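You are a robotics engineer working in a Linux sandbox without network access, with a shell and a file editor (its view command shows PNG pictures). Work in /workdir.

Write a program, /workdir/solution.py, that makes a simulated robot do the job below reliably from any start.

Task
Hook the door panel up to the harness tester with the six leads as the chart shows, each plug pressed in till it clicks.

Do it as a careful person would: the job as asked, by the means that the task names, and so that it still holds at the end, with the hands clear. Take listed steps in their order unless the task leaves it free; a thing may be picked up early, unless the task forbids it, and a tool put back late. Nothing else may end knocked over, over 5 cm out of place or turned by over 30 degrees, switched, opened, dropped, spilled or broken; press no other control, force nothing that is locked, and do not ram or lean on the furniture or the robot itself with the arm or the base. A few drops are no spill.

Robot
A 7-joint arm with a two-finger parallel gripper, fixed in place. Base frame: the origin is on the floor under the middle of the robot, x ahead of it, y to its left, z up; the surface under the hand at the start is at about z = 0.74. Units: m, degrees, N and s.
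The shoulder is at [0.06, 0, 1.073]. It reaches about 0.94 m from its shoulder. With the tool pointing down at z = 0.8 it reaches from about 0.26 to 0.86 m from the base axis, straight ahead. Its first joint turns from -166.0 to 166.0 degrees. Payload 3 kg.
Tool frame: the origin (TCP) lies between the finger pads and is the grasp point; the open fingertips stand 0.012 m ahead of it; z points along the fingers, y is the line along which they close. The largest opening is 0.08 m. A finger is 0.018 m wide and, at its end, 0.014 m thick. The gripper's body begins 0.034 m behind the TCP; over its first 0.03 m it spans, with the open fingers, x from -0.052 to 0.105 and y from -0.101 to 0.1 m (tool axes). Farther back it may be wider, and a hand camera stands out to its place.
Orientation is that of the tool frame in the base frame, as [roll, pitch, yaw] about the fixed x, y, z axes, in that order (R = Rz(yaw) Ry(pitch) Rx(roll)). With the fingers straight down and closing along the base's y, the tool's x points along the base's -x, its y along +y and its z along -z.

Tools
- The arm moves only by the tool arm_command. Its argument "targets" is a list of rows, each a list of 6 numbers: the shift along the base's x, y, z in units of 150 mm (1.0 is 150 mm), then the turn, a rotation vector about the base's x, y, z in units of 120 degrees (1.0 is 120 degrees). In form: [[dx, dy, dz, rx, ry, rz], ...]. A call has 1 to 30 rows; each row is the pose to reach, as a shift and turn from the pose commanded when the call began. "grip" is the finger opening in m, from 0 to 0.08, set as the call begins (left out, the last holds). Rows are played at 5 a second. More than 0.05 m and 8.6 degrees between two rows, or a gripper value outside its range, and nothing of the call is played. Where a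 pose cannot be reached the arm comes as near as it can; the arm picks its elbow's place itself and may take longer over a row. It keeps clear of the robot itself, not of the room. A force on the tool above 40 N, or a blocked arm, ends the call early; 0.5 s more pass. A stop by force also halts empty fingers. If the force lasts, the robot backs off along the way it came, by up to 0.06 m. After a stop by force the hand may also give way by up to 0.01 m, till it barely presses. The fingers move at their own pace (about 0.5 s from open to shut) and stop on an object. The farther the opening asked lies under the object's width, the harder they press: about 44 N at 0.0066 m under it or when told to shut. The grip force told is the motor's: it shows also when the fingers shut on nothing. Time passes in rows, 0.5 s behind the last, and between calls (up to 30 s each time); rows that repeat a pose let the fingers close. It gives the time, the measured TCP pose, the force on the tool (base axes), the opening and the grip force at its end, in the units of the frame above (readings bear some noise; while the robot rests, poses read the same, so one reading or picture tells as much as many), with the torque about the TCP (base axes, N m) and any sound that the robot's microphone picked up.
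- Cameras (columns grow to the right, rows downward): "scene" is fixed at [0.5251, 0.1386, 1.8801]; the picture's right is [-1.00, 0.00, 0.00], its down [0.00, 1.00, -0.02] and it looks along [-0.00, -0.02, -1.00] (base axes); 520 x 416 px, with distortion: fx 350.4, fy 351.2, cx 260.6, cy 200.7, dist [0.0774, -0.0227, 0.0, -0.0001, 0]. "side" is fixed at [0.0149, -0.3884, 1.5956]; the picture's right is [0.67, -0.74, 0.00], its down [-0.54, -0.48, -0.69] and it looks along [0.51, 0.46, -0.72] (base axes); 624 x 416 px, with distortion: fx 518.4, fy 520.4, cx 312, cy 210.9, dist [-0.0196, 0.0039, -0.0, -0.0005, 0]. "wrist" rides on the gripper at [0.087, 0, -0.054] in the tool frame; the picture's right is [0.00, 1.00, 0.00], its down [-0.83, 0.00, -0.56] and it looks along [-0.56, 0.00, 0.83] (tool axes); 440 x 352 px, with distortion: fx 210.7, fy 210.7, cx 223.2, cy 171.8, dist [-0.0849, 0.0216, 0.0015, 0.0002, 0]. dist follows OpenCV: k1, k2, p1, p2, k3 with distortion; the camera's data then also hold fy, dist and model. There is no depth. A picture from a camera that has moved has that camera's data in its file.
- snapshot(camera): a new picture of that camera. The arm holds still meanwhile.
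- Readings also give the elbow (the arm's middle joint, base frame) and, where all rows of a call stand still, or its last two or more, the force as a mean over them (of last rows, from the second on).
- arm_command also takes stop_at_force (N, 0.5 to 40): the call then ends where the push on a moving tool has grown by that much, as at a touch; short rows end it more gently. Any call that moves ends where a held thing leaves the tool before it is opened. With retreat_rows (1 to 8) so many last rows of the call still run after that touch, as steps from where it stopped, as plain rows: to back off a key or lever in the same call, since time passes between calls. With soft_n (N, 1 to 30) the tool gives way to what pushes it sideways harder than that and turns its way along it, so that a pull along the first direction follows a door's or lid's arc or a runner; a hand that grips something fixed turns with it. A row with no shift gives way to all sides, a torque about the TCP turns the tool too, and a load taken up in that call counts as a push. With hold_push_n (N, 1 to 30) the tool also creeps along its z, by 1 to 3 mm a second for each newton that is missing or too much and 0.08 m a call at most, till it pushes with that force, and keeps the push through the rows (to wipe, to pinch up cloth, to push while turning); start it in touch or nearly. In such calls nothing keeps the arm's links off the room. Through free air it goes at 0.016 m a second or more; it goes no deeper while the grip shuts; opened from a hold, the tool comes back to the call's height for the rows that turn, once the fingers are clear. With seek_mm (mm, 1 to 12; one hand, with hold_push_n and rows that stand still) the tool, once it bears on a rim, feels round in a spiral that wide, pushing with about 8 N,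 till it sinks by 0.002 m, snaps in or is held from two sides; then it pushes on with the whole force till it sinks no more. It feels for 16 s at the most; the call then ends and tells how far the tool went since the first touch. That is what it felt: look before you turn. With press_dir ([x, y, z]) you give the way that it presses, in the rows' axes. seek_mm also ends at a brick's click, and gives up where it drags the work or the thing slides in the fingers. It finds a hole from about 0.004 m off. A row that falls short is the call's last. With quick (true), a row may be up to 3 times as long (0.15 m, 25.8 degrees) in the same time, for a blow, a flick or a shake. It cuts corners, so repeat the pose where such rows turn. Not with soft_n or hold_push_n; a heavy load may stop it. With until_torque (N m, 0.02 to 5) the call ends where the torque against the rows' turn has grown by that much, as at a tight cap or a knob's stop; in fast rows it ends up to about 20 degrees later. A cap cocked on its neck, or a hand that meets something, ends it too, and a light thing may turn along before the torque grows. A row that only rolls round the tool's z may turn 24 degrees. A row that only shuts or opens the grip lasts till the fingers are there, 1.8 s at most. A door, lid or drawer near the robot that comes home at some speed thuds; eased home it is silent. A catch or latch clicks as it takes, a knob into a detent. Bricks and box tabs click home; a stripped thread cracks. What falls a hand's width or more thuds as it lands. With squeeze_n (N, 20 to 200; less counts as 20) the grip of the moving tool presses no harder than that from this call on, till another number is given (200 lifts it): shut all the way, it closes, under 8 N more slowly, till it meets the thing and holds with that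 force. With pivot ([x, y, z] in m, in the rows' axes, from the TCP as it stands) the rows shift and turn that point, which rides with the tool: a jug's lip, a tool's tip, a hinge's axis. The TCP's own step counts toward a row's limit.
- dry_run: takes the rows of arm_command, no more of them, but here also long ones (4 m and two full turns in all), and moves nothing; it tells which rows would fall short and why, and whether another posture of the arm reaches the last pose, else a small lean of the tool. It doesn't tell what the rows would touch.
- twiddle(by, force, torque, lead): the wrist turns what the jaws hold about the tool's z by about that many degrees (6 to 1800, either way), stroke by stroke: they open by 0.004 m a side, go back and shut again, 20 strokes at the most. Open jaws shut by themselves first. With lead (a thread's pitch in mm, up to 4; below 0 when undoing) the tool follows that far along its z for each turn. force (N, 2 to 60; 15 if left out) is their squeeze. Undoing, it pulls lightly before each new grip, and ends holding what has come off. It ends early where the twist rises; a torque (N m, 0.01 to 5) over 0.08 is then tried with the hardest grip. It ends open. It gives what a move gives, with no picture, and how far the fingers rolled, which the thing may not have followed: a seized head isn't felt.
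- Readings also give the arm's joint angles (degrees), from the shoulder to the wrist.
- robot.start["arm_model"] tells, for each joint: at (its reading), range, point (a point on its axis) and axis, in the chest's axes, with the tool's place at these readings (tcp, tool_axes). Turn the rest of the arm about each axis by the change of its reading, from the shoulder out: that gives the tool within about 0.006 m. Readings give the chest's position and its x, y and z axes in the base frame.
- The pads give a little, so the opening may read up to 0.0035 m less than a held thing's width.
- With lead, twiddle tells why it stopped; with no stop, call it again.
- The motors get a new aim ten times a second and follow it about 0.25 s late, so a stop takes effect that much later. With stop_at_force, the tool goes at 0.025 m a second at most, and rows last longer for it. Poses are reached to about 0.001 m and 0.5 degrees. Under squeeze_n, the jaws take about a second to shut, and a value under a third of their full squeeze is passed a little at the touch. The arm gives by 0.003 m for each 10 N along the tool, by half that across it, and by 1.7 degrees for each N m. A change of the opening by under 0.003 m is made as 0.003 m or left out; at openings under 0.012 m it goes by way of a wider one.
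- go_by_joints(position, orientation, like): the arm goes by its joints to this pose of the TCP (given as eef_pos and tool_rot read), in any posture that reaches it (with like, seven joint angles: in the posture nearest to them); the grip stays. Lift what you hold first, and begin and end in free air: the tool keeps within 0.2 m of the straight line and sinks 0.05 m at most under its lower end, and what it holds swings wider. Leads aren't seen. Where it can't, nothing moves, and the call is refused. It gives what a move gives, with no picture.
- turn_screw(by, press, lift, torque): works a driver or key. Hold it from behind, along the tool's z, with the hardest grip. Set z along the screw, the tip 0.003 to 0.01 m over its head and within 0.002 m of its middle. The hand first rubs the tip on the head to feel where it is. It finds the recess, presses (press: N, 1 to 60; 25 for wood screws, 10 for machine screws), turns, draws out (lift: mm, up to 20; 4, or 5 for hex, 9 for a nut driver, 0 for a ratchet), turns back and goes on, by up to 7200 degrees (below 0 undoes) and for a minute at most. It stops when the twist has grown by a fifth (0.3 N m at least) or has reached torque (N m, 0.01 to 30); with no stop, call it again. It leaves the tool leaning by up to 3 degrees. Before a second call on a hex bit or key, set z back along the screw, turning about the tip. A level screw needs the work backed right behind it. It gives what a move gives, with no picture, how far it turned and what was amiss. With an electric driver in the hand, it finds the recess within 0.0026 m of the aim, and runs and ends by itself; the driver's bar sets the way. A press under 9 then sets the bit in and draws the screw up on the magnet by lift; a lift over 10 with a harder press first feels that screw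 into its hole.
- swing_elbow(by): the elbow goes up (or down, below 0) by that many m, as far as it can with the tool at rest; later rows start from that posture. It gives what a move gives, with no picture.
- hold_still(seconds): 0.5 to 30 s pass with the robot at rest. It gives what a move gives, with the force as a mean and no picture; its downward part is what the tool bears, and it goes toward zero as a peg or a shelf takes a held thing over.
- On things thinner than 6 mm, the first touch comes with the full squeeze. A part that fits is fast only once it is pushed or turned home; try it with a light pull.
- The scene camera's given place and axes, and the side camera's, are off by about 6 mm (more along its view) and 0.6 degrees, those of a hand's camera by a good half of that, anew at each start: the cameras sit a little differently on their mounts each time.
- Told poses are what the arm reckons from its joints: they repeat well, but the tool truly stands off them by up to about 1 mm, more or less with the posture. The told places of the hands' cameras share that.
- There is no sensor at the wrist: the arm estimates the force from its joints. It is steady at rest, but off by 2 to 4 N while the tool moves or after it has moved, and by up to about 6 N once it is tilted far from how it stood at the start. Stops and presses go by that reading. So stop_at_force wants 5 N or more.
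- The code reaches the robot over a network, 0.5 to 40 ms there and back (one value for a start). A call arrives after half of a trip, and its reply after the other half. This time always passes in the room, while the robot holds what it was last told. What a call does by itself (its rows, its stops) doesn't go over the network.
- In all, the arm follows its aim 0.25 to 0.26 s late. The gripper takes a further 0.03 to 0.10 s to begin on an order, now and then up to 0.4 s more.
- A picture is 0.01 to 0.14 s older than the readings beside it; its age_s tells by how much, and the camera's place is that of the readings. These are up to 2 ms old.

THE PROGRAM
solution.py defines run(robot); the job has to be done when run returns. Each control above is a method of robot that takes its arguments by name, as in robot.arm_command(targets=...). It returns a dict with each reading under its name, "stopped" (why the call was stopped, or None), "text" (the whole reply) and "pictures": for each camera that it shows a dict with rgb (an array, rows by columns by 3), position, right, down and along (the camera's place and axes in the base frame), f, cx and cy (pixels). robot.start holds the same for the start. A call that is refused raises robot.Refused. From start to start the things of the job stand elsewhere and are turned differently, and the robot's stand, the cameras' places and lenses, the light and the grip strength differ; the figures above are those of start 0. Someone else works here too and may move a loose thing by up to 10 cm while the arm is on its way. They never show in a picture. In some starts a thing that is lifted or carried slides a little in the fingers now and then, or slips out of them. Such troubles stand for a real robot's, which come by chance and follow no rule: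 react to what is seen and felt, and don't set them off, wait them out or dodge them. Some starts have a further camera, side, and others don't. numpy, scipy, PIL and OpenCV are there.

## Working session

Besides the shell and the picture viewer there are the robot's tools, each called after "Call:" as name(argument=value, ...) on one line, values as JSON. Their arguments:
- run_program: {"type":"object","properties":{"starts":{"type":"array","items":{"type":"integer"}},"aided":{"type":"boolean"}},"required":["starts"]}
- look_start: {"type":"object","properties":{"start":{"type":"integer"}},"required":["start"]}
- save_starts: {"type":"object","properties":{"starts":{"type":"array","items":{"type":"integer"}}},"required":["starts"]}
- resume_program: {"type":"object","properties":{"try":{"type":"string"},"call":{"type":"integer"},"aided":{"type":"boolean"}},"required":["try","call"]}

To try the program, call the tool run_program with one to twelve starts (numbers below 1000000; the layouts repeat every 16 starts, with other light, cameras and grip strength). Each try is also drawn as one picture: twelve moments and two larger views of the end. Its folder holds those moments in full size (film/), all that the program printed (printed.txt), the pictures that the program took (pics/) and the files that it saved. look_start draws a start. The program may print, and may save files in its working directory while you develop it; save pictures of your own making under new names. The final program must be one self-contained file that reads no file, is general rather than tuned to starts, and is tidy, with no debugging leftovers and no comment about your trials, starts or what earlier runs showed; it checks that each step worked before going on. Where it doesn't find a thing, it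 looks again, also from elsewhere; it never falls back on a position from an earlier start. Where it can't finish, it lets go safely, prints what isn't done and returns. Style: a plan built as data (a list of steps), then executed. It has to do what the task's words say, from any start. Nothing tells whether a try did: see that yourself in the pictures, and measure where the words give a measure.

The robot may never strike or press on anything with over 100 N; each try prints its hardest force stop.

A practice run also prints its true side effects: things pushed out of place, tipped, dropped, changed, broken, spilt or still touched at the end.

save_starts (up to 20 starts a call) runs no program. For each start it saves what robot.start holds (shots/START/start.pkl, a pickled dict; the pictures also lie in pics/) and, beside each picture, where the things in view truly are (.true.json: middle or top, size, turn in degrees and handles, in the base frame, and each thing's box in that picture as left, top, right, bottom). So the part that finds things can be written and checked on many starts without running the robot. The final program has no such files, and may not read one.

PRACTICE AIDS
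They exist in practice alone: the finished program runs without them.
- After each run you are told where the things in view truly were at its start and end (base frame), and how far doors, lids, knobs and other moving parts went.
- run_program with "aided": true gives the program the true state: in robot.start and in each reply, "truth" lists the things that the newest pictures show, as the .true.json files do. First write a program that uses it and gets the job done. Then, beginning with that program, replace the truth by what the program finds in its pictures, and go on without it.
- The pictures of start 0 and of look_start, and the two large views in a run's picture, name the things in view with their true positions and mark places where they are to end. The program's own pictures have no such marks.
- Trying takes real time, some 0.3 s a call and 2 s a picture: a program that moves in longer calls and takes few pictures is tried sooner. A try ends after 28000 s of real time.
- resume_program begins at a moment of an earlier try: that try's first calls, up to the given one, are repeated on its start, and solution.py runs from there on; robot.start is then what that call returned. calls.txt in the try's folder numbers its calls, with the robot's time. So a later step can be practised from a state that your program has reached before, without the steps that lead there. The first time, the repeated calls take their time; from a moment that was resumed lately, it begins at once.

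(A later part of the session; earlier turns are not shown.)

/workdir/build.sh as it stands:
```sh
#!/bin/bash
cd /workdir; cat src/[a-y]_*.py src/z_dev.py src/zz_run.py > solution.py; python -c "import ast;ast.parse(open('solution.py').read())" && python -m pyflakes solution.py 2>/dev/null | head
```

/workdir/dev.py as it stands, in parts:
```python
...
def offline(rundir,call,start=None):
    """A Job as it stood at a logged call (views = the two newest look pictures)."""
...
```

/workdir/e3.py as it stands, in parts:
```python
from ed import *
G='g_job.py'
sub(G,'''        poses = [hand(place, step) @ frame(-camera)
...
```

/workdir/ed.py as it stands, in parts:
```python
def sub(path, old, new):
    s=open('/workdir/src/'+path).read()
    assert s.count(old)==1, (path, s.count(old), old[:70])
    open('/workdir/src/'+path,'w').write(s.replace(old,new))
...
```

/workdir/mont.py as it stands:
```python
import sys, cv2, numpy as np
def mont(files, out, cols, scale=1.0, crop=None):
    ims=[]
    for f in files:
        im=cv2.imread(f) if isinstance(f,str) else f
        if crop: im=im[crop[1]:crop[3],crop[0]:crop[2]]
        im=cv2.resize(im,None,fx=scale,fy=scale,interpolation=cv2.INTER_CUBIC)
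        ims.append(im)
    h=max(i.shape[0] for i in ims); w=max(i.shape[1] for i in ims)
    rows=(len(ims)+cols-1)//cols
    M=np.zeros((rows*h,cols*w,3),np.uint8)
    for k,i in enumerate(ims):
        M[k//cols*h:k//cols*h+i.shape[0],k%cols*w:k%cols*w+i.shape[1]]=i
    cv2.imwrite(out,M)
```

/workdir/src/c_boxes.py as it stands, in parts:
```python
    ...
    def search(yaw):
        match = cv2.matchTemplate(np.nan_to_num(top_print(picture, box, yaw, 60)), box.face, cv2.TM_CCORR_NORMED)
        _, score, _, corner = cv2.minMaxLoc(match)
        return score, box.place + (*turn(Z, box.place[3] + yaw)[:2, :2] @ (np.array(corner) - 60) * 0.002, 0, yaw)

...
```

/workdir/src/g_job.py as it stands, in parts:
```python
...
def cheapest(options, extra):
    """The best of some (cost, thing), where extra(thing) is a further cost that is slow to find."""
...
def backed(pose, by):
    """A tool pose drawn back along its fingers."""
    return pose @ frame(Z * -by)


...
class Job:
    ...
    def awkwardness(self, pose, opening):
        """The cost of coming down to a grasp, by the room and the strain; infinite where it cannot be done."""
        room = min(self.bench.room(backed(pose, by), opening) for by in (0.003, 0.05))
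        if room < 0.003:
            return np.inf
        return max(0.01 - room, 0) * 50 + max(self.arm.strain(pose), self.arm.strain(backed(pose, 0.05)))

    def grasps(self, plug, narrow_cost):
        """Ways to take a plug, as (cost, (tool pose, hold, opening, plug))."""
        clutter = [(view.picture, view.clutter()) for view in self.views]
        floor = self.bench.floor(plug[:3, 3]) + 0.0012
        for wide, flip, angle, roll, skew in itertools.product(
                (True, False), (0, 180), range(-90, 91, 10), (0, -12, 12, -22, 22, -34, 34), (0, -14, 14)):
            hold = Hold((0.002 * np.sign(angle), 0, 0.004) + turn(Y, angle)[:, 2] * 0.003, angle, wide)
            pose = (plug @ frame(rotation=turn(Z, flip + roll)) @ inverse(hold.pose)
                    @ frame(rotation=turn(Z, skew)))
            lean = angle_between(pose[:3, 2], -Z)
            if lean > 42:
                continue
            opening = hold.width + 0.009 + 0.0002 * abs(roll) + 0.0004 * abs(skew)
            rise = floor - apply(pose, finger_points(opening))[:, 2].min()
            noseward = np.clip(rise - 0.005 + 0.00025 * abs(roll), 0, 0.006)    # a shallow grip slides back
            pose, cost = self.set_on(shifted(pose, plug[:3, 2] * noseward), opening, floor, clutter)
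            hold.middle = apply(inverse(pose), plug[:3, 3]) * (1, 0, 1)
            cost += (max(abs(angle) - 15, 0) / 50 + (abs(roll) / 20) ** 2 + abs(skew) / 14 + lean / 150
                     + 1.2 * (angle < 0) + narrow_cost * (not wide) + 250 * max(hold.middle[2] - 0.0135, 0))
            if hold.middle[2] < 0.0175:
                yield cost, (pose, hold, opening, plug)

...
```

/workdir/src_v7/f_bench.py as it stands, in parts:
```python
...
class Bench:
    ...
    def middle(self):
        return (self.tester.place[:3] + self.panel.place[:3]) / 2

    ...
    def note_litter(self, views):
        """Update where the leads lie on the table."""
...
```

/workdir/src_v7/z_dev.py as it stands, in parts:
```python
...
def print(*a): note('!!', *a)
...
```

View /workdir/v/show.png

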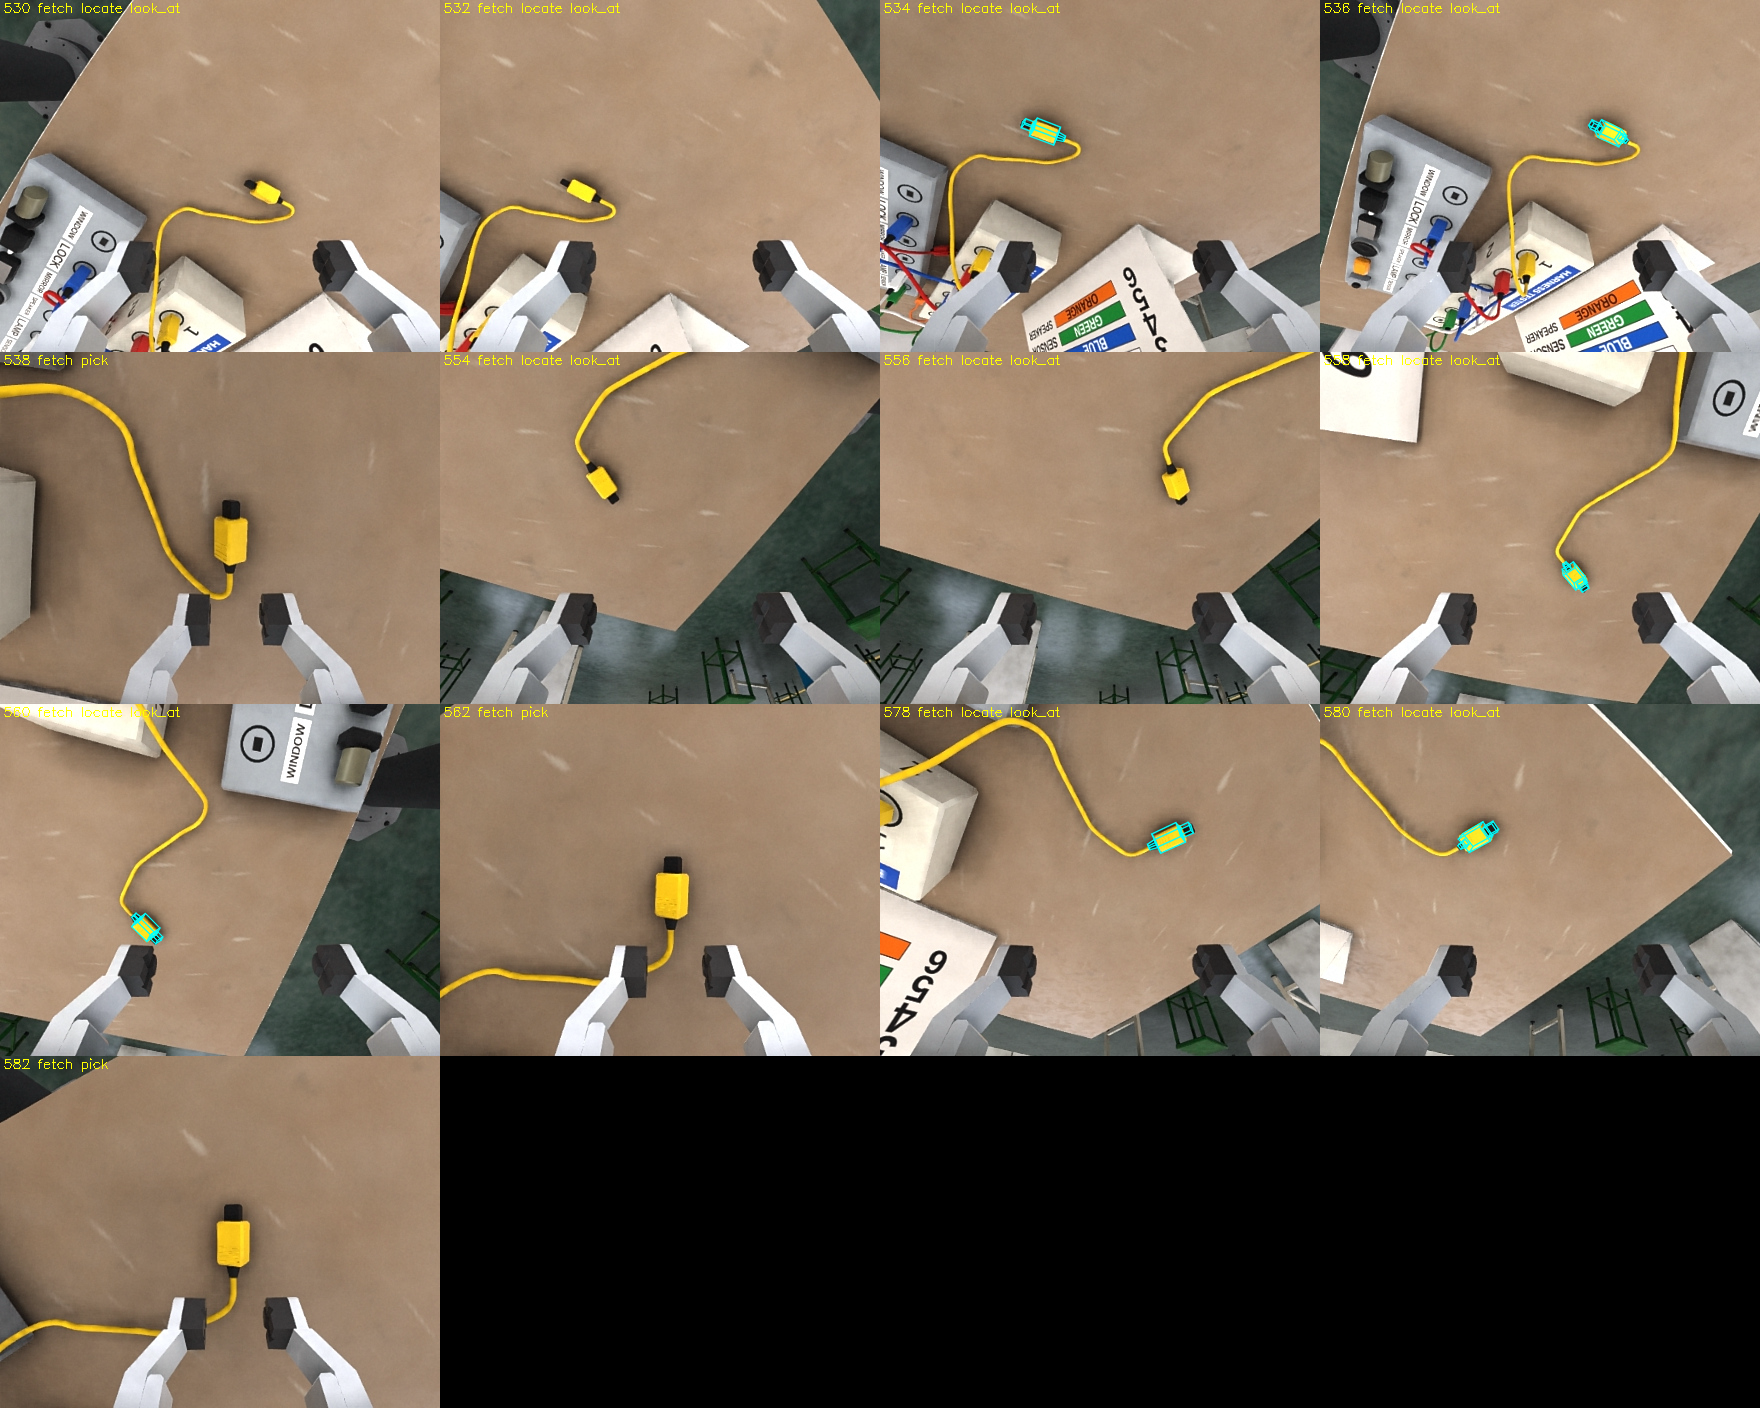

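```bash
cd /workdir; for n in 52 53 54 55 56 57 58 59 60 61 62 63; do ./nn.sh 054_start$n 150 | awk -v n=$n '/grasp@/{g=$0; k=0; s=""} /hold@/{k++; s=s"\n    "$0; if(k==3){ match($0,/ov[0-9]+/); ov=substr($0,RSTART+2,RLENGTH-2)+0; if(ov<45) print n, g, s}} /cannot go into/{print n, g, s}' ; done; cat src/e_z_hold.py | head -60
```

```text
52  grasp@277 plug [-0.231,-0.095,0.007] r 0.61 head -59 pitch 0 xup 1.00 | ang 60 w1 lean 32 open 29 of 2 err 
     hold@284 [-5.3,0.5,12.5] 59 w1 ov72 guess [-6.0,13.0] 60 match 0.29 KEPT 
     hold@290 [-14.4,0.0,12.5] 10 w1 ov4 guess [-10.0,15.0] 4 match 0.38 used 
52  grasp@336 plug [0.344,-0.028,0.009] r 0.58 head 23 pitch 0 xup 0.00 | ang 70 w0 lean 23 open 26 of 1 err 
     hold@344 [-4.0,-0.3,10.7] 62 w1 ov117 guess [-4.0,11.0] 70 match 0.34 KEPT 
     hold@351 [-12.0,0.2,10.6] 14 w1 ov32 guess [-7.0,14.0] 4 match 0.37 used 
     hold@355 [-11.5,-0.2,10.6] 13 w1 ov40 guess [-12.0,11.0] 14 match 0.35 used 
55  grasp@363 plug [0.301,-0.067,0.007] r 0.59 head 161 pitch 0 xup 1.00 | ang 60 w1 lean 32 open 29 of 2 err 
     hold@376 [-5.4,-0.8,12.1] 57 w1 ov76 guess [-6.0,13.0] 60 match 0.37 KEPT 
     hold@382 [-12.7,-0.2,11.8] 13 w1 ov19 guess [-10.0,15.0] 4 match 0.40 used 
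     hold@388 [-12.8,-0.2,11.5] 13 w1 ov19 guess [-13.0,12.0] 13 match 0.39 used 
56  grasp@88 plug [0.234,0.113,0.007] r 0.61 head -177 pitch 0 xup 1.00 | ang 70 w1 lean 20 open 27 of 2 err 
     hold@95 [3.5,-0.5,11.2] 66 w1 ov156 guess [3.0,10.0] 70 match 0.41 KEPT 
     hold@101 [-8.7,-0.4,15.6] 6 w1 ov57 guess [-6.0,16.0] 4 match 0.42 used 
     hold@107 [-9.7,-0.1,17.0] 7 w1 ov39 guess [-9.0,16.0] 6 match 0.35 used 
56  grasp@269 plug [0.344,-0.019,0.009] r 0.54 head 20 pitch 0 xup 0.00 | ang 90 w0 lean 0 open 24 of 1 err 
     hold@277 [3.2,0.2,9.2] 91 w1 ov162 guess [5.0,4.0] 90 match 0.29 used 
     hold@284 [-9.9,-0.4,13.5] 16 w1 ov45 guess [-4.0,17.0] 4 match 0.38 used 
     hold@288 [-10.4,-0.1,14.2] 16 w1 ov36 guess [-10.0,14.0] 16 match 0.37 used 
56  grasp@355 plug [-0.319,0.055,0.007] r 0.65 head 159 pitch 0 xup 1.00 | ang 90 w1 lean 12 open 29 of 1 err 
     hold@363 [-0.8,-0.6,10.6] 90 w1 ov144 guess [-0.0,11.0] 90 match 0.35 KEPT 
     hold@369 [-9.6,-0.0,10.5] 13 w1 ov70 guess [-5.0,16.0] 4 match 0.41 used 
     hold@372 [-11.0,-0.2,11.5] 16 w1 ov41 guess [-10.0,10.0] 13 match 0.31 used 
57  grasp@256 plug [0.376,-0.048,0.009] r 0.45 head 7 pitch 0 xup 0.00 | ang 90 w0 lean 12 open 26 of 1 err 
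     hold@264 [0.7,-0.2,11.4] 91 w1 ov126 guess [1.0,10.0] 90 match 0.23 KEPT 
     hold@271 [-11.5,0.4,13.3] 19 w1 ov22 guess [-5.0,16.0] 4 match 0.34 used 
     hold@275 [-11.2,0.5,13.5] 20 w1 ov24 guess [-12.0,13.0] 19 match 0.30 used 
58  grasp@473 plug [0.275,0.038,0.007] r 0.63 head 171 pitch 0 xup 1.00 | ang 70 w1 lean 23 open 29 of 2 err 
     hold@483 [-3.3,0.4,15.1] 70 w1 ov48 guess [-4.0,13.0] 70 match 0.27 KEPT 
     hold@489 [-11.0,-0.2,14.6] 11 w1 ov33 guess [-8.0,16.0] 4 match 0.41 used 
     hold@494 [-13.0,0.1,15.8] 12 w1 ov7 guess [-11.0,15.0] 11 match 0.42 used 
59  grasp@26 plug [-0.269,0.226,0.011] r 0.85 head 22 pitch -2 xup 0.52 | ang 80 w0 lean 21 open 26 of 1 err 
     hold@33 [-2.8,1.0,15.4] 81 w1 ov51 guess [-2.0,11.0] 80 match 0.36 KEPT 
     hold@39 [-10.9,-0.6,15.1] 15 w1 ov29 guess [-6.0,15.0] 4 match 0.43 used 
     hold@45 [-12.0,0.2,17.2] 18 w1 ov7 guess [-11.0,15.0] 15 match 0.47 used 
59  grasp@142 plug [0.287,0.175,0.013] r 0.87 head 147 pitch -13 xup 0.87 | ang 60 w1 lean 23 open 29 of 2 err 
     hold@149 [-4.6,0.4,13.4] 69 w1 ov69 guess [-1.0,10.0] 60 match 0.41 used 
     hold@155 [-13.9,0.9,12.6] 13 w1 ov6 guess [-8.0,16.0] 4 match 0.45 used 
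     hold@161 [-10.7,0.1,12.2] 16 w1 ov42 guess [-14.0,13.0] 13 match 0.38 used 
59  grasp@205 plug [-0.278,-0.084,0.007] r 0.55 head 176 pitch 0 xup 1.00 | ang 60 w1 lean 32 open 29 of 1 err 
     hold@212 [-6.6,1.1,12.2] 57 w1 ov65 guess [-6.0,13.0] 60 match 0.42 KEPT 
     hold@219 [-14.9,-0.4,11.6] 12 w1 ov2 guess [-10.0,15.0] 4 match 0.43 used 
59  grasp@326 plug [-0.323,-0.023,0.007] r 0.62 head 163 pitch 0 xup 1.00 | ang 60 w1 lean 32 open 29 of 1 err 
     hold@333 [-6.0,1.1,11.4] 57 w1 ov82 guess [-6.0,13.0] 60 match 0.40 KEPT 
     hold@340 [-13.3,-0.5,10.0] 9 w1 ov21 guess [-10.0,15.0] 4 match 0.39 used 
     hold@343 [-12.8,0.0,10.3] 10 w1 ov27 guess [-13.0,10.0] 9 match 0.40 used 
59  grasp@494 plug [-0.367,0.007,0.007] r 0.67 head -173 pitch 0 xup 1.00 | ang 60 w1 lean 30 open 27 of 1 err 
     hold@501 [1.3,0.6,9.8] 57 w1 ov183 guess [1.0,10.0] 60 match 0.41 KEPT 
     hold@508 [-12.8,-0.2,15.5] 13 w1 ov10 guess [-7.0,15.0] 4 match 0.40 used 
     hold@511 [-13.7,0.4,16.8] 18 w1 ov0 guess [-13.0,15.0] 13 match 0.40 used 
61  grasp@107 plug [0.304,0.205,0.012] r 0.79 head 165 pitch -4 xup 0.88 | ang 60 w1 lean 30 open 29 of 2 err 
     hold@114 [-6.9,-0.5,14.0] 60 w1 ov39 guess [-4.0,10.0] 60 match 0.36 KEPT 
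     hold@120 [-13.9,-0.2,13.0] 16 w1 ov4 guess [-8.0,12.0] 4 match 0.40 used 
63  grasp@341 plug [-0.376,0.08,0.007] r 0.69 head 167 pitch 0 xup 1.00 | ang 60 w1 lean 32 open 29 of 1 err 
     hold@349 [-5.1,0.3,12.6] 57 w1 ov70 guess [-6.0,13.0] 60 match 0.43 KEPT 
     hold@356 [-13.1,0.8,11.7] 11 w1 ov17 guess [-10.0,15.0] 4 match 0.44 used 
     hold@359 [-13.6,0.2,12.4] 11 w1 ov10 guess [-13.0,12.0] 11 match 0.25 KEPT 


# ---------------------------------------------------------------- the plug in the fingers

CHAMFER = 0.0016                    # of the body's edges


class Hold:
    """How a plug sits between the fingers: its middle, its angle toward the camera, the side held.
    `side` is 1 where the cable leaves away from the camera, else -1."""

    def __init__(self, middle, angle, wide, side=1):
        self.middle, self.angle, self.wide = np.array(middle, float), angle, wide
        self.side = np.sign(angle) if abs(angle) > 15 else side

    @property
    def pose(self):
        return frame(self.middle, turn(Y, self.angle) @ turn(Z, 0 if self.wide else 90))

    @property
    def tip(self):
        return apply(self.pose, Z * TIP)

    @property
    def width(self):
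        return WIDE if self.wide else THICK

    @property
    def overlap(self):
        """How much of the plug's side lies on a pad, in square millimetres."""
        pad = plane_points(frame(rotation=turn(X, 90)), np.arange(-0.0085, 0.009, 0.001), np.arange(-0.0085, 0.012, 0.001))
        x, _, z = np.abs(apply(inverse(frame(self.middle, turn(Y, self.angle))), pad)).T
        return np.sum((x < (THICK + WIDE - self.width) / 2 - 0.001) & (z < LONG / 2 - 0.001))


def steps(image):
    """How much an image rises downward and rightward, as a share of its level there."""
    image = cv2.GaussianBlur(np.maximum(image, 0), (0, 0), 0.7)
    level = cv2.dilate(image, np.ones((7, 7))) + 6
    return [cv2.Sobel(image, -1, dx, 1 - dx, ksize=3) / level / 4 for dx in (0, 1)]


def edge_matcher(picture, tool, colour, balance, wide):
    """A function that tells how well each edge of a plug shows, the nose's three first,
    for rows of (middle, angle) in the tool's frame."""
    rgb = picture.rgb * np.float32(balance)
    lighter, brighter = steps(rgb.mean(2))
    if colour in CHROMA:
        tone = np.float32(CHROMA[colour]) - 1 / 3
        down, rightward = steps(rgb @ (tone / np.abs(tone).sum()))
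        top, bottom, left, right = down, -down, rightward, -rightward
    else:                                                       # white may be darker than what is behind it
        top, left = (np.abs(change).max(2) for change in steps(rgb))
        down, bottom, right = lighter, top, left
    front, side, nose, cheek = (THICK / 2, WIDE / 2, 0.0035, 0.005) if wide else (WIDE / 2, THICK / 2, 0.005, 0.0035)
    body = np.array([(x * (front - CHAMFER * cut), z * (LONG / 2 - CHAMFER * (1 - cut)))
                     for x in (1, -1) for z in (1, -1) for cut in (0, 1)])
    middle, flanks = (-0.0008, 0.0008), (0.0018 - side, side - 0.0018)

    def matches(values):
```

```bash
cd /workdir; cat > t_gr.py <<'E'
from dev import *
import re
cases=[(52,277),(52,336),(55,363),(56,88),(56,355),(57,256),(58,473),(59,26),(59,142),(59,205),(59,326),(61,107),(63,341)]
for n,call in cases:
    job,D=offline('054_start%d'%n,call)
    e=[e for e in D['log'] if e['kind']=='plugs' and e['n']==call][0]
    job.bench.note_litter(job.views)
    opts=[o for p in e['plugs'] for o in job.grasps(p,0)]
    opts.sort(key=lambda o:o[0]); out=[]
    for c,(pose,hold,op,plug) in opts[:260]:
        if c>4: break
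        a=job.awkwardness(pose,op)
        if a<9:
            room=min(job.bench.room(backed(pose,by),op) for by in (0.003,0.05))
            out.append((c+a,'%.2f=%.2f+%.2f ang%d w%d op%.0f ov%d room%.0f'%(c+a,c,a,hold.angle,hold.wide,op*1000,hold.overlap,room*1000),hold.overlap))
    out.sort()
    print(n,call,'|',out[0][1],'|| deep:',' | '.join([o[1] for o in out if o[2]>150][:2]))
E
python t_gr.py
```

```text
52 277 | 2.24=2.18+0.06 ang60 w1 op29 ov62 room9 || deep: 3.25=3.08+0.18 ang70 w1 op27 ov179 room6 | 3.52=3.18+0.34 ang80 w1 op27 ov197 room3
52 336 | 2.16=2.16+0.00 ang70 w0 op26 ov144 room14 || deep: 2.34=2.34+0.00 ang90 w0 op26 ov180 room22 | 2.37=2.37+0.00 ang80 w0 op26 ov164 room19
55 363 | 2.98=2.92+0.06 ang60 w1 op29 ov62 room9 || deep: 
56 88 | 1.53=1.53+0.00 ang70 w1 op27 ov179 room11 || deep: 1.53=1.53+0.00 ang70 w1 op27 ov179 room11 | 1.58=1.58+0.00 ang80 w1 op27 ov197 room14
56 355 | 2.69=2.39+0.30 ang90 w1 op29 ov126 room22 || deep: 2.80=2.80+0.00 ang-90 w1 op27 ov221 room32 | 2.90=2.78+0.12 ang-80 w1 op27 ov197 room20
57 256 | 2.28=2.28+0.00 ang90 w0 op26 ov180 room22 || deep: 2.28=2.28+0.00 ang90 w0 op26 ov180 room22 | 2.75=2.21+0.54 ang80 w0 op26 ov164 room19
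58 473 | 2.84=2.79+0.06 ang60 w1 op29 ov62 room9 || deep: 3.05=3.05+0.00 ang60 w1 op27 ov170 room18 | 3.09=3.09+0.00 ang90 w1 op27 ov221 room15
59 26 | 2.40=2.35+0.05 ang80 w0 op26 ov157 room9 || deep: 2.40=2.35+0.05 ang80 w0 op26 ov157 room9 | 2.46=2.46+0.00 ang90 w0 op26 ov162 room11
59 142 | 1.82=1.82+0.00 ang60 w1 op29 ov166 room12 || deep: 1.82=1.82+0.00 ang60 w1 op29 ov166 room12 | 1.87=1.87+0.00 ang70 w1 op29 ov190 room16
59 205 | 2.24=2.18+0.06 ang60 w1 op29 ov62 room9 || deep: 2.42=1.53+0.88 ang70 w1 op27 ov179 room18 | 2.43=1.58+0.85 ang80 w1 op27 ov197 room27
59 326 | 2.24=2.18+0.06 ang60 w1 op29 ov62 room9 || deep: 2.75=1.53+1.22 ang70 w1 op27 ov179 room29 | 2.80=2.80+0.00 ang-90 w1 op27 ov221 room35
61 107 | 2.25=2.05+0.19 ang60 w1 op29 ov126 room6 || deep: 2.32=2.32+0.00 ang60 w1 op29 ov223 room21 | 2.54=2.54+0.00 ang80 w1 op29 ov169 room15
63 341 | 2.42=2.20+0.22 ang60 w1 op29 ov62 room9 || deep: 2.49=1.47+1.02 ang60 w1 op27 ov170 room18 | 2.52=1.53+0.99 ang70 w1 op27 ov179 room29
```

```bash
cd /workdir; cat > t_ov.py <<'E'
import glob,re,numpy as np
rows=[]
for d in sorted(glob.glob('runs/050_*')+glob.glob('runs/054_*')):
    cur=None
    for l in open(d+'/notes.txt'):
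        m=re.search(r'grasp@(\d+).*ang (-?\d+) w(\d) lean (\d+) open (\d+)',l)
        if m: cur=[d[5:],int(m[1]),int(m[2]),int(m[3]),int(m[4]),int(m[5]),[]]; rows.append(cur)
        m=re.search(r'hold@\d+ \[(.*?)\] (-?\d+) w(\d) ov(\d+) guess \[(.*?)\]',l)
        if m and cur: cur[6].append((eval(m[1]),int(m[2]),int(m[4]),eval(m[5])))
        if l.startswith(('==','  drawn')): cur=None
import collections
G=collections.defaultdict(list)
for r in rows:
    if len(r[6])>=2 and abs(r[6][1][1])<30:
        base=27 if r[3] else 24
        G[(r[0][:3],r[2],r[3],r[5]-base)].append((r[6][0][2],r[6][min(2,len(r[6])-1)][2] if len(r[6])>2 and abs(r[6][2][1])<30 else r[6][1][2]))
for k in sorted(G): v=np.array(G[k]); print(k,len(v),'first',int(np.median(v[:,0])),'final',sorted(v[:,1].tolist()) if len(v)<14 else np.percentile(v[:,1],[0,10,50,90]).round().tolist())
E
python t_ov.py
```

```text
('050', -90, 1, 0) 5 first 153 final [39, 57, 94, 108, 111]
('050', -80, 1, 0) 1 first 226 final [90]
('050', 20, 0, 0) 1 first 209 final [206]
('050', 30, 0, 2) 1 first 284 final [202]
('050', 30, 1, 7) 1 first 96 final [110]
('050', 40, 0, 0) 2 first 231 final [118, 139]
('050', 40, 0, 2) 1 first 197 final [123]
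('050', 50, 0, 0) 3 first 138 final [63, 71, 90]
('050', 50, 0, 2) 1 first 235 final [129]
('050', 50, 1, 0) 2 first 183 final [85, 154]
('050', 50, 1, 2) 2 first 94 final [4, 99]
('050', 60, 0, 0) 20 first 151 final [7.0, 38.0, 82.0, 120.0]
('050', 60, 0, 2) 2 first 202 final [64, 102]
('050', 60, 0, 4) 1 first 36 final [39]
('050', 60, 0, 7) 1 first 112 final [51]
('050', 60, 1, 0) 54 first 151 final [1.0, 49.0, 76.0, 93.0]
('050', 60, 1, 2) 2 first 36 final [1, 28]
('050', 70, 0, 0) 1 first 180 final [99]
('050', 70, 0, 2) 3 first 106 final [12, 49, 67]
('050', 70, 1, 0) 13 first 151 final [41, 50, 51, 67, 68, 71, 74, 77, 80, 84, 90, 97, 113]
('050', 80, 0, 0) 1 first 158 final [97]
('050', 80, 0, 2) 2 first 92 final [0, 59]
('050', 80, 0, 4) 1 first 197 final [0]
('050', 80, 0, 8) 1 first 185 final [77]
('050', 80, 1, 0) 5 first 168 final [40, 55, 75, 86, 155]
('050', 80, 1, 2) 4 first 87 final [0, 1, 36, 64]
('050', 90, 0, 0) 7 first 218 final [66, 77, 95, 104, 115, 121, 137]
('050', 90, 1, 0) 13 first 177 final [69, 71, 76, 94, 103, 106, 125, 131, 151, 200, 206, 209, 217]
('050', 90, 1, 2) 8 first 74 final [0, 0, 0, 3, 10, 24, 25, 35]
('054', -90, 1, 0) 5 first 210 final [89, 98, 111, 112, 121]
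('054', -80, 1, 0) 1 first 188 final [81]
('054', -70, 0, 0) 1 first 307 final [132]
('054', 10, 0, 0) 1 first 301 final [234]
('054', 40, 1, 0) 1 first 213 final [117]
('054', 50, 0, 0) 1 first 246 final [113]
('054', 50, 1, 0) 1 first 155 final [81]
('054', 60, 0, 0) 25 first 174 final [50.0, 65.0, 86.0, 116.0]
('054', 60, 1, 0) 47 first 173 final [0.0, 66.0, 85.0, 103.0]
('054', 60, 1, 2) 7 first 70 final [2, 4, 4, 10, 19, 27, 42]
('054', 60, 1, 8) 1 first 225 final [139]
('054', 70, 0, 0) 1 first 209 final [157]
('054', 70, 0, 2) 2 first 165 final [40, 112]
('054', 70, 0, 8) 1 first 183 final [107]
('054', 70, 1, 0) 10 first 173 final [39, 45, 55, 72, 74, 77, 80, 82, 92, 131]
('054', 70, 1, 2) 2 first 52 final [7, 61]
('054', 80, 0, 0) 2 first 207 final [156, 247]
('054', 80, 0, 2) 2 first 153 final [7, 134]
('054', 80, 1, 0) 7 first 200 final [78, 88, 94, 97, 99, 102, 104]
('054', 80, 1, 2) 1 first 271 final [99]
('054', 90, 0, 0) 7 first 231 final [36, 75, 112, 113, 118, 130, 142]
('054', 90, 0, 2) 5 first 182 final [24, 57, 101, 115, 181]
('054', 90, 1, 0) 16 first 200 final [68.0, 90.0, 112.0, 194.0]
('054', 90, 1, 2) 3 first 144 final [41, 52, 208]
```

```bash
cd /workdir; python - <<'E'
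from ed import *
sub('g_job.py', '''                     + 1.2 * (angle < 0) + narrow_cost * (not wide) + 250 * max(hold.middle[2] - 0.0135, 0))
''', '''                     + 1.2 * (angle < 0) + narrow_cost * (not wide) + max(150 - hold.overlap, 0) / 45)
''')
E
python - <<'E'
import os,time
os.chdir('/workdir')
from dev import *
for n,call in [(52,277),(55,363),(58,473),(59,205),(59,326),(61,107),(63,341),(56,355)]:
    job,D=offline('054_start%d'%n,call)
    e=[e for e in D['log'] if e['kind']=='plugs' and e['n']==call][0]
    t=time.process_time()
    g=cheapest([o for p in e['plugs'] for o in job.grasps(p,0)],lambda g: job.awkwardness(g[0],g[2]))
    print(n,call,g[1].angle,g[1].wide,g[1].overlap,round(g[2]*1000),'awk %.2f'%job.awkwardness(g[0],g[2]),'%.1fs'%(time.process_time()-t))
E
./build.sh; rm -rf src_v7; cp -r src src_v7
```

```text
52 277 70 True 179 27 awk 0.18 0.4s
55 363 60 True 170 27 awk 0.00 0.3s
58 473 60 True 170 27 awk 0.00 0.3s
59 205 70 True 179 27 awk 0.88 0.2s
59 326 70 True 179 27 awk 1.22 0.2s
61 107 60 True 223 29 awk 0.00 0.4s
63 341 60 True 170 27 awk 1.02 0.2s
56 355 -90 True 221 27 awk 0.00 0.3s
```

```bash
cd /workdir; cat src/a_base.py src/d_chart.py; sed -n 60,200p src/e_z_hold.py
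```

```text
"""Hook the door panel up to the harness tester with six leads, as the chart shows."""
import collections
import itertools

import cv2
import numpy as np
from scipy.optimize import least_squares, linear_sum_assignment, minimize
from scipy.spatial.transform import Rotation

# Sizes of the parts, in m.
TABLE_Z = 0.74
PITCH = 0.056                       # from socket to socket
RING = 0.0145                       # radius of the dark ring round a socket
SOCKET_X = (np.arange(6) - 2.5) * PITCH
BOX_END = 0.178                     # half length of either box
HEIGHT = {"tester": 0.060, "panel": 0.034}
DEPTH = {"tester": (-0.028, 0.086), "panel": (-0.108, 0.026)}   # about the socket row

X, Y, Z = np.eye(3)
DOWN = np.diag([-1.0, 1.0, -1.0])


class Trouble(Exception):
    """A step did not work; the message says what was seen or felt."""


# ---------------------------------------------------------------- geometry

def turn(axis, degrees):
    return Rotation.from_rotvec(np.asarray(axis, float) * degrees, degrees=True).as_matrix()


def frame(position=(0, 0, 0), rotation=np.eye(3)):
    pose = np.eye(4)
    pose[:3, :3], pose[:3, 3] = rotation, position
    return pose


def nudge(six):
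    """The frame of a shift (m) and a rotation vector (rad)."""
    return frame(six[:3], cv2.Rodrigues(np.array(six[3:6], float))[0])


def apply(pose, points):
    return np.asarray(points, float) @ pose[:3, :3].T + pose[:3, 3]


def inverse(pose):
    return frame(-pose[:3, :3].T @ pose[:3, 3], pose[:3, :3].T)


def shifted(pose, by):
    return frame(pose[:3, 3] + by, pose[:3, :3])


def unit(vector):
    return vector / np.linalg.norm(vector)


def heading(vector):
    return np.degrees(np.arctan2(vector[1], vector[0]))


def wrap(degrees, low=-180.0):
    return (degrees - low) % 360.0 + low


def angle_between(a, b):
    return np.degrees(np.arccos(np.clip(unit(a) @ unit(b), -1, 1)))


def hand(position, facing, tilt=0.0):
    """A tool pose whose camera looks toward the heading `facing`; tilt > 0 raises the camera."""
    return frame(position, turn(Z, facing) @ turn(Y, tilt) @ DOWN)


def plane_points(pose, xs, ys):
    """A grid of points in a frame's x-y plane, rows along ys."""
    x, y = np.meshgrid(xs, ys)
    return apply(pose, np.stack([x, y, np.zeros_like(x)], -1))


def climb(merit, start, spread, rounds, count, keep):
    """The values near start that have the most merit, by sampling ever closer round the best."""
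    random = np.random.default_rng(0)
    mean, shape = np.array(start, float), np.diag(np.square(spread))
    best = mean
    for _ in range(rounds):
        values = random.multivariate_normal(mean, shape, count)
        values[:2] = mean, best
        elite = values[np.argsort(-merit(values))[:keep]]
        best, shape = elite[0], 0.3 * shape + 0.7 * (elite - mean).T @ (elite - mean) / keep
        mean = elite.mean(0)
    return best


# ---------------------------------------------------------------- pictures

class Picture:
    """A picture with its camera model; `mount` corrects the camera's told place."""

    def __init__(self, data, mount=np.eye(4)):
        self.rgb = np.asarray(data["rgb"], np.float32)
        self.grey = self.rgb.mean(2)
        axes = Rotation.from_matrix(np.array([data["right"], data["down"], data["along"]]).T)
        self.told = frame(data["position"], axes.as_matrix())
        self.pose = self.told @ mount
        self.focal = np.array([data["f"], data.get("fy", data["f"])])
        self.centre = np.array([data["cx"], data["cy"]])
        self.dist = np.array(data.get("dist", np.zeros(5)), float)

    def project(self, points, pose=None):
        local = apply(inverse(self.pose if pose is None else pose), points)
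        depth = np.maximum(local[..., 2], 1e-3)
        x, y = np.clip(local[..., 0] / depth, -9, 9), np.clip(local[..., 1] / depth, -9, 9)
        k1, k2, p1, p2, k3 = self.dist
        r2 = np.minimum(x * x + y * y, 3.0)
        radial = 1 + r2 * (k1 + r2 * (k2 + r2 * k3))
        u = x * radial + 2 * p1 * x * y + p2 * (r2 + 2 * x * x)
        v = y * radial + 2 * p2 * x * y + p1 * (r2 + 2 * y * y)
        return np.stack([u, v], -1) * self.focal + self.centre

    def rays(self, pixels):
        matrix = np.array([[self.focal[0], 0, self.centre[0]],
                           [0, self.focal[1], self.centre[1]], [0, 0, 1]])
        flat = cv2.undistortPointsIter(np.array(pixels, float).reshape(-1, 1, 2), matrix,
                                       self.dist, None, None, (3, 20, 1e-9)).reshape(-1, 2)
        rays = np.c_[flat, np.ones(len(flat))] @ self.pose[:3, :3].T
        return rays / np.linalg.norm(rays, axis=1, keepdims=True)

    def on_level(self, pixels, z):
        """Where the pixels' rays meet a level plane; rays that miss it end far away."""
        eye, rays = self.pose[:3, 3], self.rays(pixels)
        return eye + rays * (z - eye[2]) / np.minimum(rays[:, 2:], -1e-3)

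    def sample(self, image, points, outside=0.0):
        """An image of this picture's size, read where a 2-D array of points shows."""
        pixels = self.project(points).astype(np.float32)
        return cv2.remap(image, pixels[..., 0], pixels[..., 1], cv2.INTER_LINEAR,
                         borderValue=(outside,) * 3)


# ---------------------------------------------------------------- the two boxes

class Box:
    """A box with six sockets. Its frame: on the top amid the row, x to the right, y away."""

    def __init__(self, name, x, y, z, yaw):
        self.name = name
        self.place = np.array([x, y, z, yaw], float)
        self.face = None                                        # the print on its top

    @property
    def pose(self):
        return frame(self.place[:3], turn(Z, self.place[3]))

    @property
    def sockets(self):
        return apply(self.pose, np.outer(SOCKET_X, X))

    @property
    def away(self):
        return self.place[3] + 90


def ring_pattern(step, blur, reach):
    """How a socket looks from above: a dark ring round a dark hole."""
    count = int(round(reach / step))
    fine = (np.arange((2 * count + 1) * 5) - (5 * count + 2)) * step / 5
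    radius = np.hypot(*np.meshgrid(fine, fine))
    light = 1.0 - (np.abs(radius - RING + 0.0008) < 0.0009) - (radius < 0.0048)
    light = cv2.GaussianBlur(light.astype(np.float32), (0, 0), blur / step * 5)
    return np.ascontiguousarray(light[2::5, 2::5])


def socket_rows(picture, name):
    """Rows of six sockets at the height of the named box, best first, as (score, Box, light)."""
    step, z = 0.002, TABLE_Z + HEIGHT[name]
    xs, ys = np.arange(0.1, 0.9, step), np.arange(-0.7, 0.7, step)
    top = picture.sample(picture.grey, plane_points(frame(Z * z), xs, ys))
    pixel = (picture.pose[2, 3] - z) / picture.focal[0]
    pattern = ring_pattern(step, 0.7 * pixel, 0.018)
    half = len(pattern) // 2
    padded = cv2.copyMakeBorder(top, half, half, half, half, cv2.BORDER_REPLICATE)
    match = cv2.matchTemplate(padded, pattern, cv2.TM_CCOEFF_NORMED)
    mean = cv2.blur(top, (15, 15))
    match[cv2.blur(top * top, (15, 15)) - mean ** 2 < (0.06 * mean) ** 2 + 4] = 0
    peaks = np.argwhere((match == cv2.dilate(match, np.ones((9, 9)))) & (match > 0.4))
    peaks = peaks[np.argsort(-match[tuple(peaks.T)])[:80]]
    near = cv2.dilate(match, np.ones((3, 3)))
    rows = []
    for a, b in itertools.combinations(peaks, 2):
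        if abs(np.linalg.norm(a - b) * step / (5 * PITCH) - 1) < 0.03:
            cells = tuple(np.rint(np.linspace(a, b, 6)).astype(int).T)
            middle = np.array([xs[0], ys[0]]) + (a + b)[::-1] / 2 * step
            yaw = wrap(heading((b - a)[::-1]) - heading(middle), -180) % 180 - 180 + heading(middle)
            score = (near[cells].mean() + near[cells].min()) / 2
            rows.append((score, Box(name, *middle, z, yaw), np.median(mean[cells])))
    return sorted(rows, key=lambda row: -row[0])


# ---------------------------------------------------------------- the chart

CHART_SIZE = (0.43, 0.305)
CHART_ROWS = 0.222 - 0.033 * np.arange(6)       # up the sheet from its foot
CHART_BAR = (-0.120, 0.073)                     # across the sheet from its middle
CHART_WORDS = (0.079, 0.208)
HUES = {"red": 0, "orange": 22, "yellow": 48, "green": 128, "blue": 220}


def find_chart(picture, tester):
    """The chart's frame: amid its foot, x to the right, y up the sheet."""
    step = 0.003
    xs, ys = np.arange(-0.21, 0.21, step), np.arange(0.015, 0.3, step)
    bars = (np.abs(ys[:, None] - CHART_ROWS).min(1) < 0.011)[:, None]
    pattern = 0.8 * (bars & (xs > CHART_BAR[0]) & (xs < CHART_BAR[1])) + 0.7 * (ys > 0.266)[:, None]
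    pattern = cv2.GaussianBlur(pattern.astype(np.float32), (0, 0), 0.8)
    vivid = np.ptp(picture.rgb, axis=2) / (picture.rgb.max(2) + 30)

    def pose(x, y, yaw, lean):
        return tester.pose @ frame((x, y, -HEIGHT["tester"]), turn(Z, yaw) @ turn(X, 90 - lean))

    def match(place, across):
        sheet = picture.sample(vivid, plane_points(pose(*place), across, ys))
        return cv2.matchTemplate(sheet, pattern, cv2.TM_CCOEFF_NORMED)[0]

    wide, guesses = np.arange(-0.45, 0.45, step), []
    for y, yaw in itertools.product(np.arange(0.1, 0.32, 0.008), range(-24, 25, 4)):
        scores = match((0, y, yaw, 30), wide)
        slide = wide[scores.argmax()] - xs[0]
        guesses.append((scores.max(), *(turn(Z, yaw)[:2, 0] * slide + [0, y]), yaw, 30))
    start = np.array(max(guesses)[1:])
    simplex = start + np.vstack([np.zeros(4), np.diag([0.004, 0.004, 2, 2])])
    fit = minimize(lambda place: -match(place, xs)[0], start, method="Nelder-Mead",
                   options={"initial_simplex": simplex, "xatol": 0.01, "fatol": 1e-4})
    if -fit.fun < 0.55:
        raise Trouble("the chart does not show")
    return pose(*fit.x)


def word_shape(picture, pose, xs, ys):
    """The print within a patch, cut to its outline and scaled to a standard size."""
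    patch = picture.sample(picture.grey, plane_points(pose, xs, ys))
    ink = np.clip(1 - patch / np.percentile(patch, 90), 0, 1)
    dark = ink > 0.45 * np.percentile(ink, 97)
    middle, busy = len(ys) // 2, np.r_[False, dark.mean(1) > 0.12, False]
    top = middle - np.argmin(busy[middle + 1::-1]) + 1
    bottom = middle + np.argmin(busy[middle + 1:])
    columns = np.flatnonzero(dark[top:bottom].mean(0) > 0.1) if bottom - top > 3 else []
    if len(columns) < 4:
        raise Trouble("a word could not be made out")
    shape = cv2.resize(ink[top:bottom, columns[0]:columns[-1] + 1], (96, 16),
                       interpolation=cv2.INTER_AREA)
    shape = cv2.GaussianBlur(shape, (0, 0), 1.0)
    return unit((shape - shape.mean()).ravel())


def pair_up(likeness, what):
    """The best one-to-one pairing, if every swap of two pairs is clearly worse."""
    _, pairs = linear_sum_assignment(-likeness)
    table = likeness[:, pairs]
    loss = np.add.outer(np.diag(table), np.diag(table)) - table - table.T + np.eye(len(pairs))
    if loss.min() < 0.15:
        raise Trouble(f"the chart's {what} are not clear")
    return pairs


def read_chart(sheet, chart, labels, panel):
    """The chart's rows as (lead colour, tester socket, panel socket), sockets from the left."""
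    bars = [sheet.sample(sheet.rgb, plane_points(chart, CHART_BAR[0] + np.arange(0.008, 0.03, 0.002),
                                                 y + np.arange(-0.005, 0.005, 0.002)))
            for y in CHART_ROWS]
    hue, vivid, _ = cv2.cvtColor(np.median(bars, axis=(1, 2))[None] / 255, cv2.COLOR_RGB2HSV)[0].T
    likeness = [vivid * (1 - np.minimum(np.abs(wrap(hue - h)), 60) / 60) for h in HUES.values()]
    colours = pair_up(np.array(likeness + [1 - vivid]).T, "colours")
    words = [word_shape(sheet, chart, np.arange(*CHART_WORDS, 0.0007),
                        y + np.arange(-0.0161, 0.0162, 0.0007)) for y in CHART_ROWS]
    names = [word_shape(labels, panel.pose, x + np.arange(-0.025, 0.0251, 0.0003),
                        np.arange(-0.041, -0.0269, 0.0003)) for x in SOCKET_X]
    sockets = pair_up(np.array(words) @ np.array(names).T, "words")
    return [([*HUES, "white"][colour], row, int(socket))
            for row, (colour, socket) in enumerate(zip(colours, sockets))]
    def matches(values):
        spin = Rotation.from_rotvec(np.outer(values[:, 3], Y), degrees=True).as_matrix()

        def pixels(section, ys):
            points = np.array([(x, y, z) for y in ys for x, z in section])
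            spots = picture.project(apply(tool, points @ spin.transpose(0, 2, 1) + values[:, None, :3]))
            return spots.reshape(len(values), len(ys), len(section), 2).astype(np.float32)

        def edge(section, ys, choose):
            spots = pixels(section, ys)
            return np.take_along_axis(spots, choose(spots[..., 1:], 2)[:, :, None], 2)[:, :, 0]

        def read(image, spots):
            return cv2.remap(image, spots[..., 0], spots[..., 1], cv2.INTER_CUBIC).mean(1)

        def unless_hidden(match, upper, lower):
            return 0.15 + (match - 0.15) * np.clip((lower - upper)[:, 0, 1] / 3, 0, 1)

        tip = edge([(nose, TIP), (-nose, TIP)], (-0.002, 0, 0.002), np.argmin)
        brow = edge([*body[:2], (nose, LONG / 2)], middle, np.argmin)
        collar = edge([*body[2:4], (SLEEVE[0], -LONG / 2)], middle, np.argmax)
        cuff = edge([SLEEVE[1:]], middle, np.argmax)
        sides = pixels([(front - 0.001, z) for z in np.linspace(-0.01, 0.01, 5)], (-side, side))
        cheeks = pixels([(nose, z) for z in (0.019, 0.021, 0.023)], (-cheek, cheek))
        return np.array([unless_hidden(-read(lighter, tip), tip[:, 1:], brow[:, :1]),
                         -read(brighter, cheeks[:, 0]), read(brighter, cheeks[:, 1]), read(down, brow),
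                         read(top, edge(body, flanks, np.argmin)), read(bottom, edge(body, flanks, np.argmax)),
                         -read(down, collar), unless_hidden(read(down, cuff), collar, cuff),
                         read(left, sides[:, 0]), read(right, sides[:, 1])])

    return matches


def fit_hold(picture, tool, colour, balance, guess):
    """The hold whose edges best match the picture, as (match, Hold); a good match is over 0.25."""
    matches, expected = edge_matcher(picture, tool, colour, balance, guess.wide), np.r_[guess.middle, guess.angle]

    def merit(values):
        surprise = (((values - expected) / (0.003, 0.0005, 0.003, 8)) ** 2).sum(1)
        return matches(values).sum(0) - 0.3 * np.log1p(surprise / 3)

    fits = np.array([climb(merit, expected, (0.0025, 0.0004, 0.0025, 7), 8, 1200, 40)]
                    + [climb(merit, (0, 0, 0.012, angle), (0.005, 0.0004, 0.005, 15), 9, 1200, 30)
                       for angle in (-60, -20, 15, 50, 85)])
    best = fits[merit(fits).argmax()]
    angle = best[3] - 180 * (guess.side < 0 and best[3] > 60)   # its two ends look alike
    return matches(best[None]).mean(), Hold(best[:3], angle, guess.wide, guess.side)


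def fit_rise(picture, seat, colour, balance, wide):
    """How far a plug stands above its seat, a frame amid the plug when it is home, as (match, rise)."""
    matches = edge_matcher(picture, seat, colour, balance, wide)

    def merit(values):
        return matches(values)[3:].sum(0) - 0.1 * ((values / (0.0004, 0.0008, 0.02, 2)) ** 2).sum(1)

    best = climb(merit, (0, 0, -0.002, 0), (0.0005, 0.0008, 0.003, 2), 6, 800, 30)
    return matches(best[None])[3:].mean(), -best[2]
```

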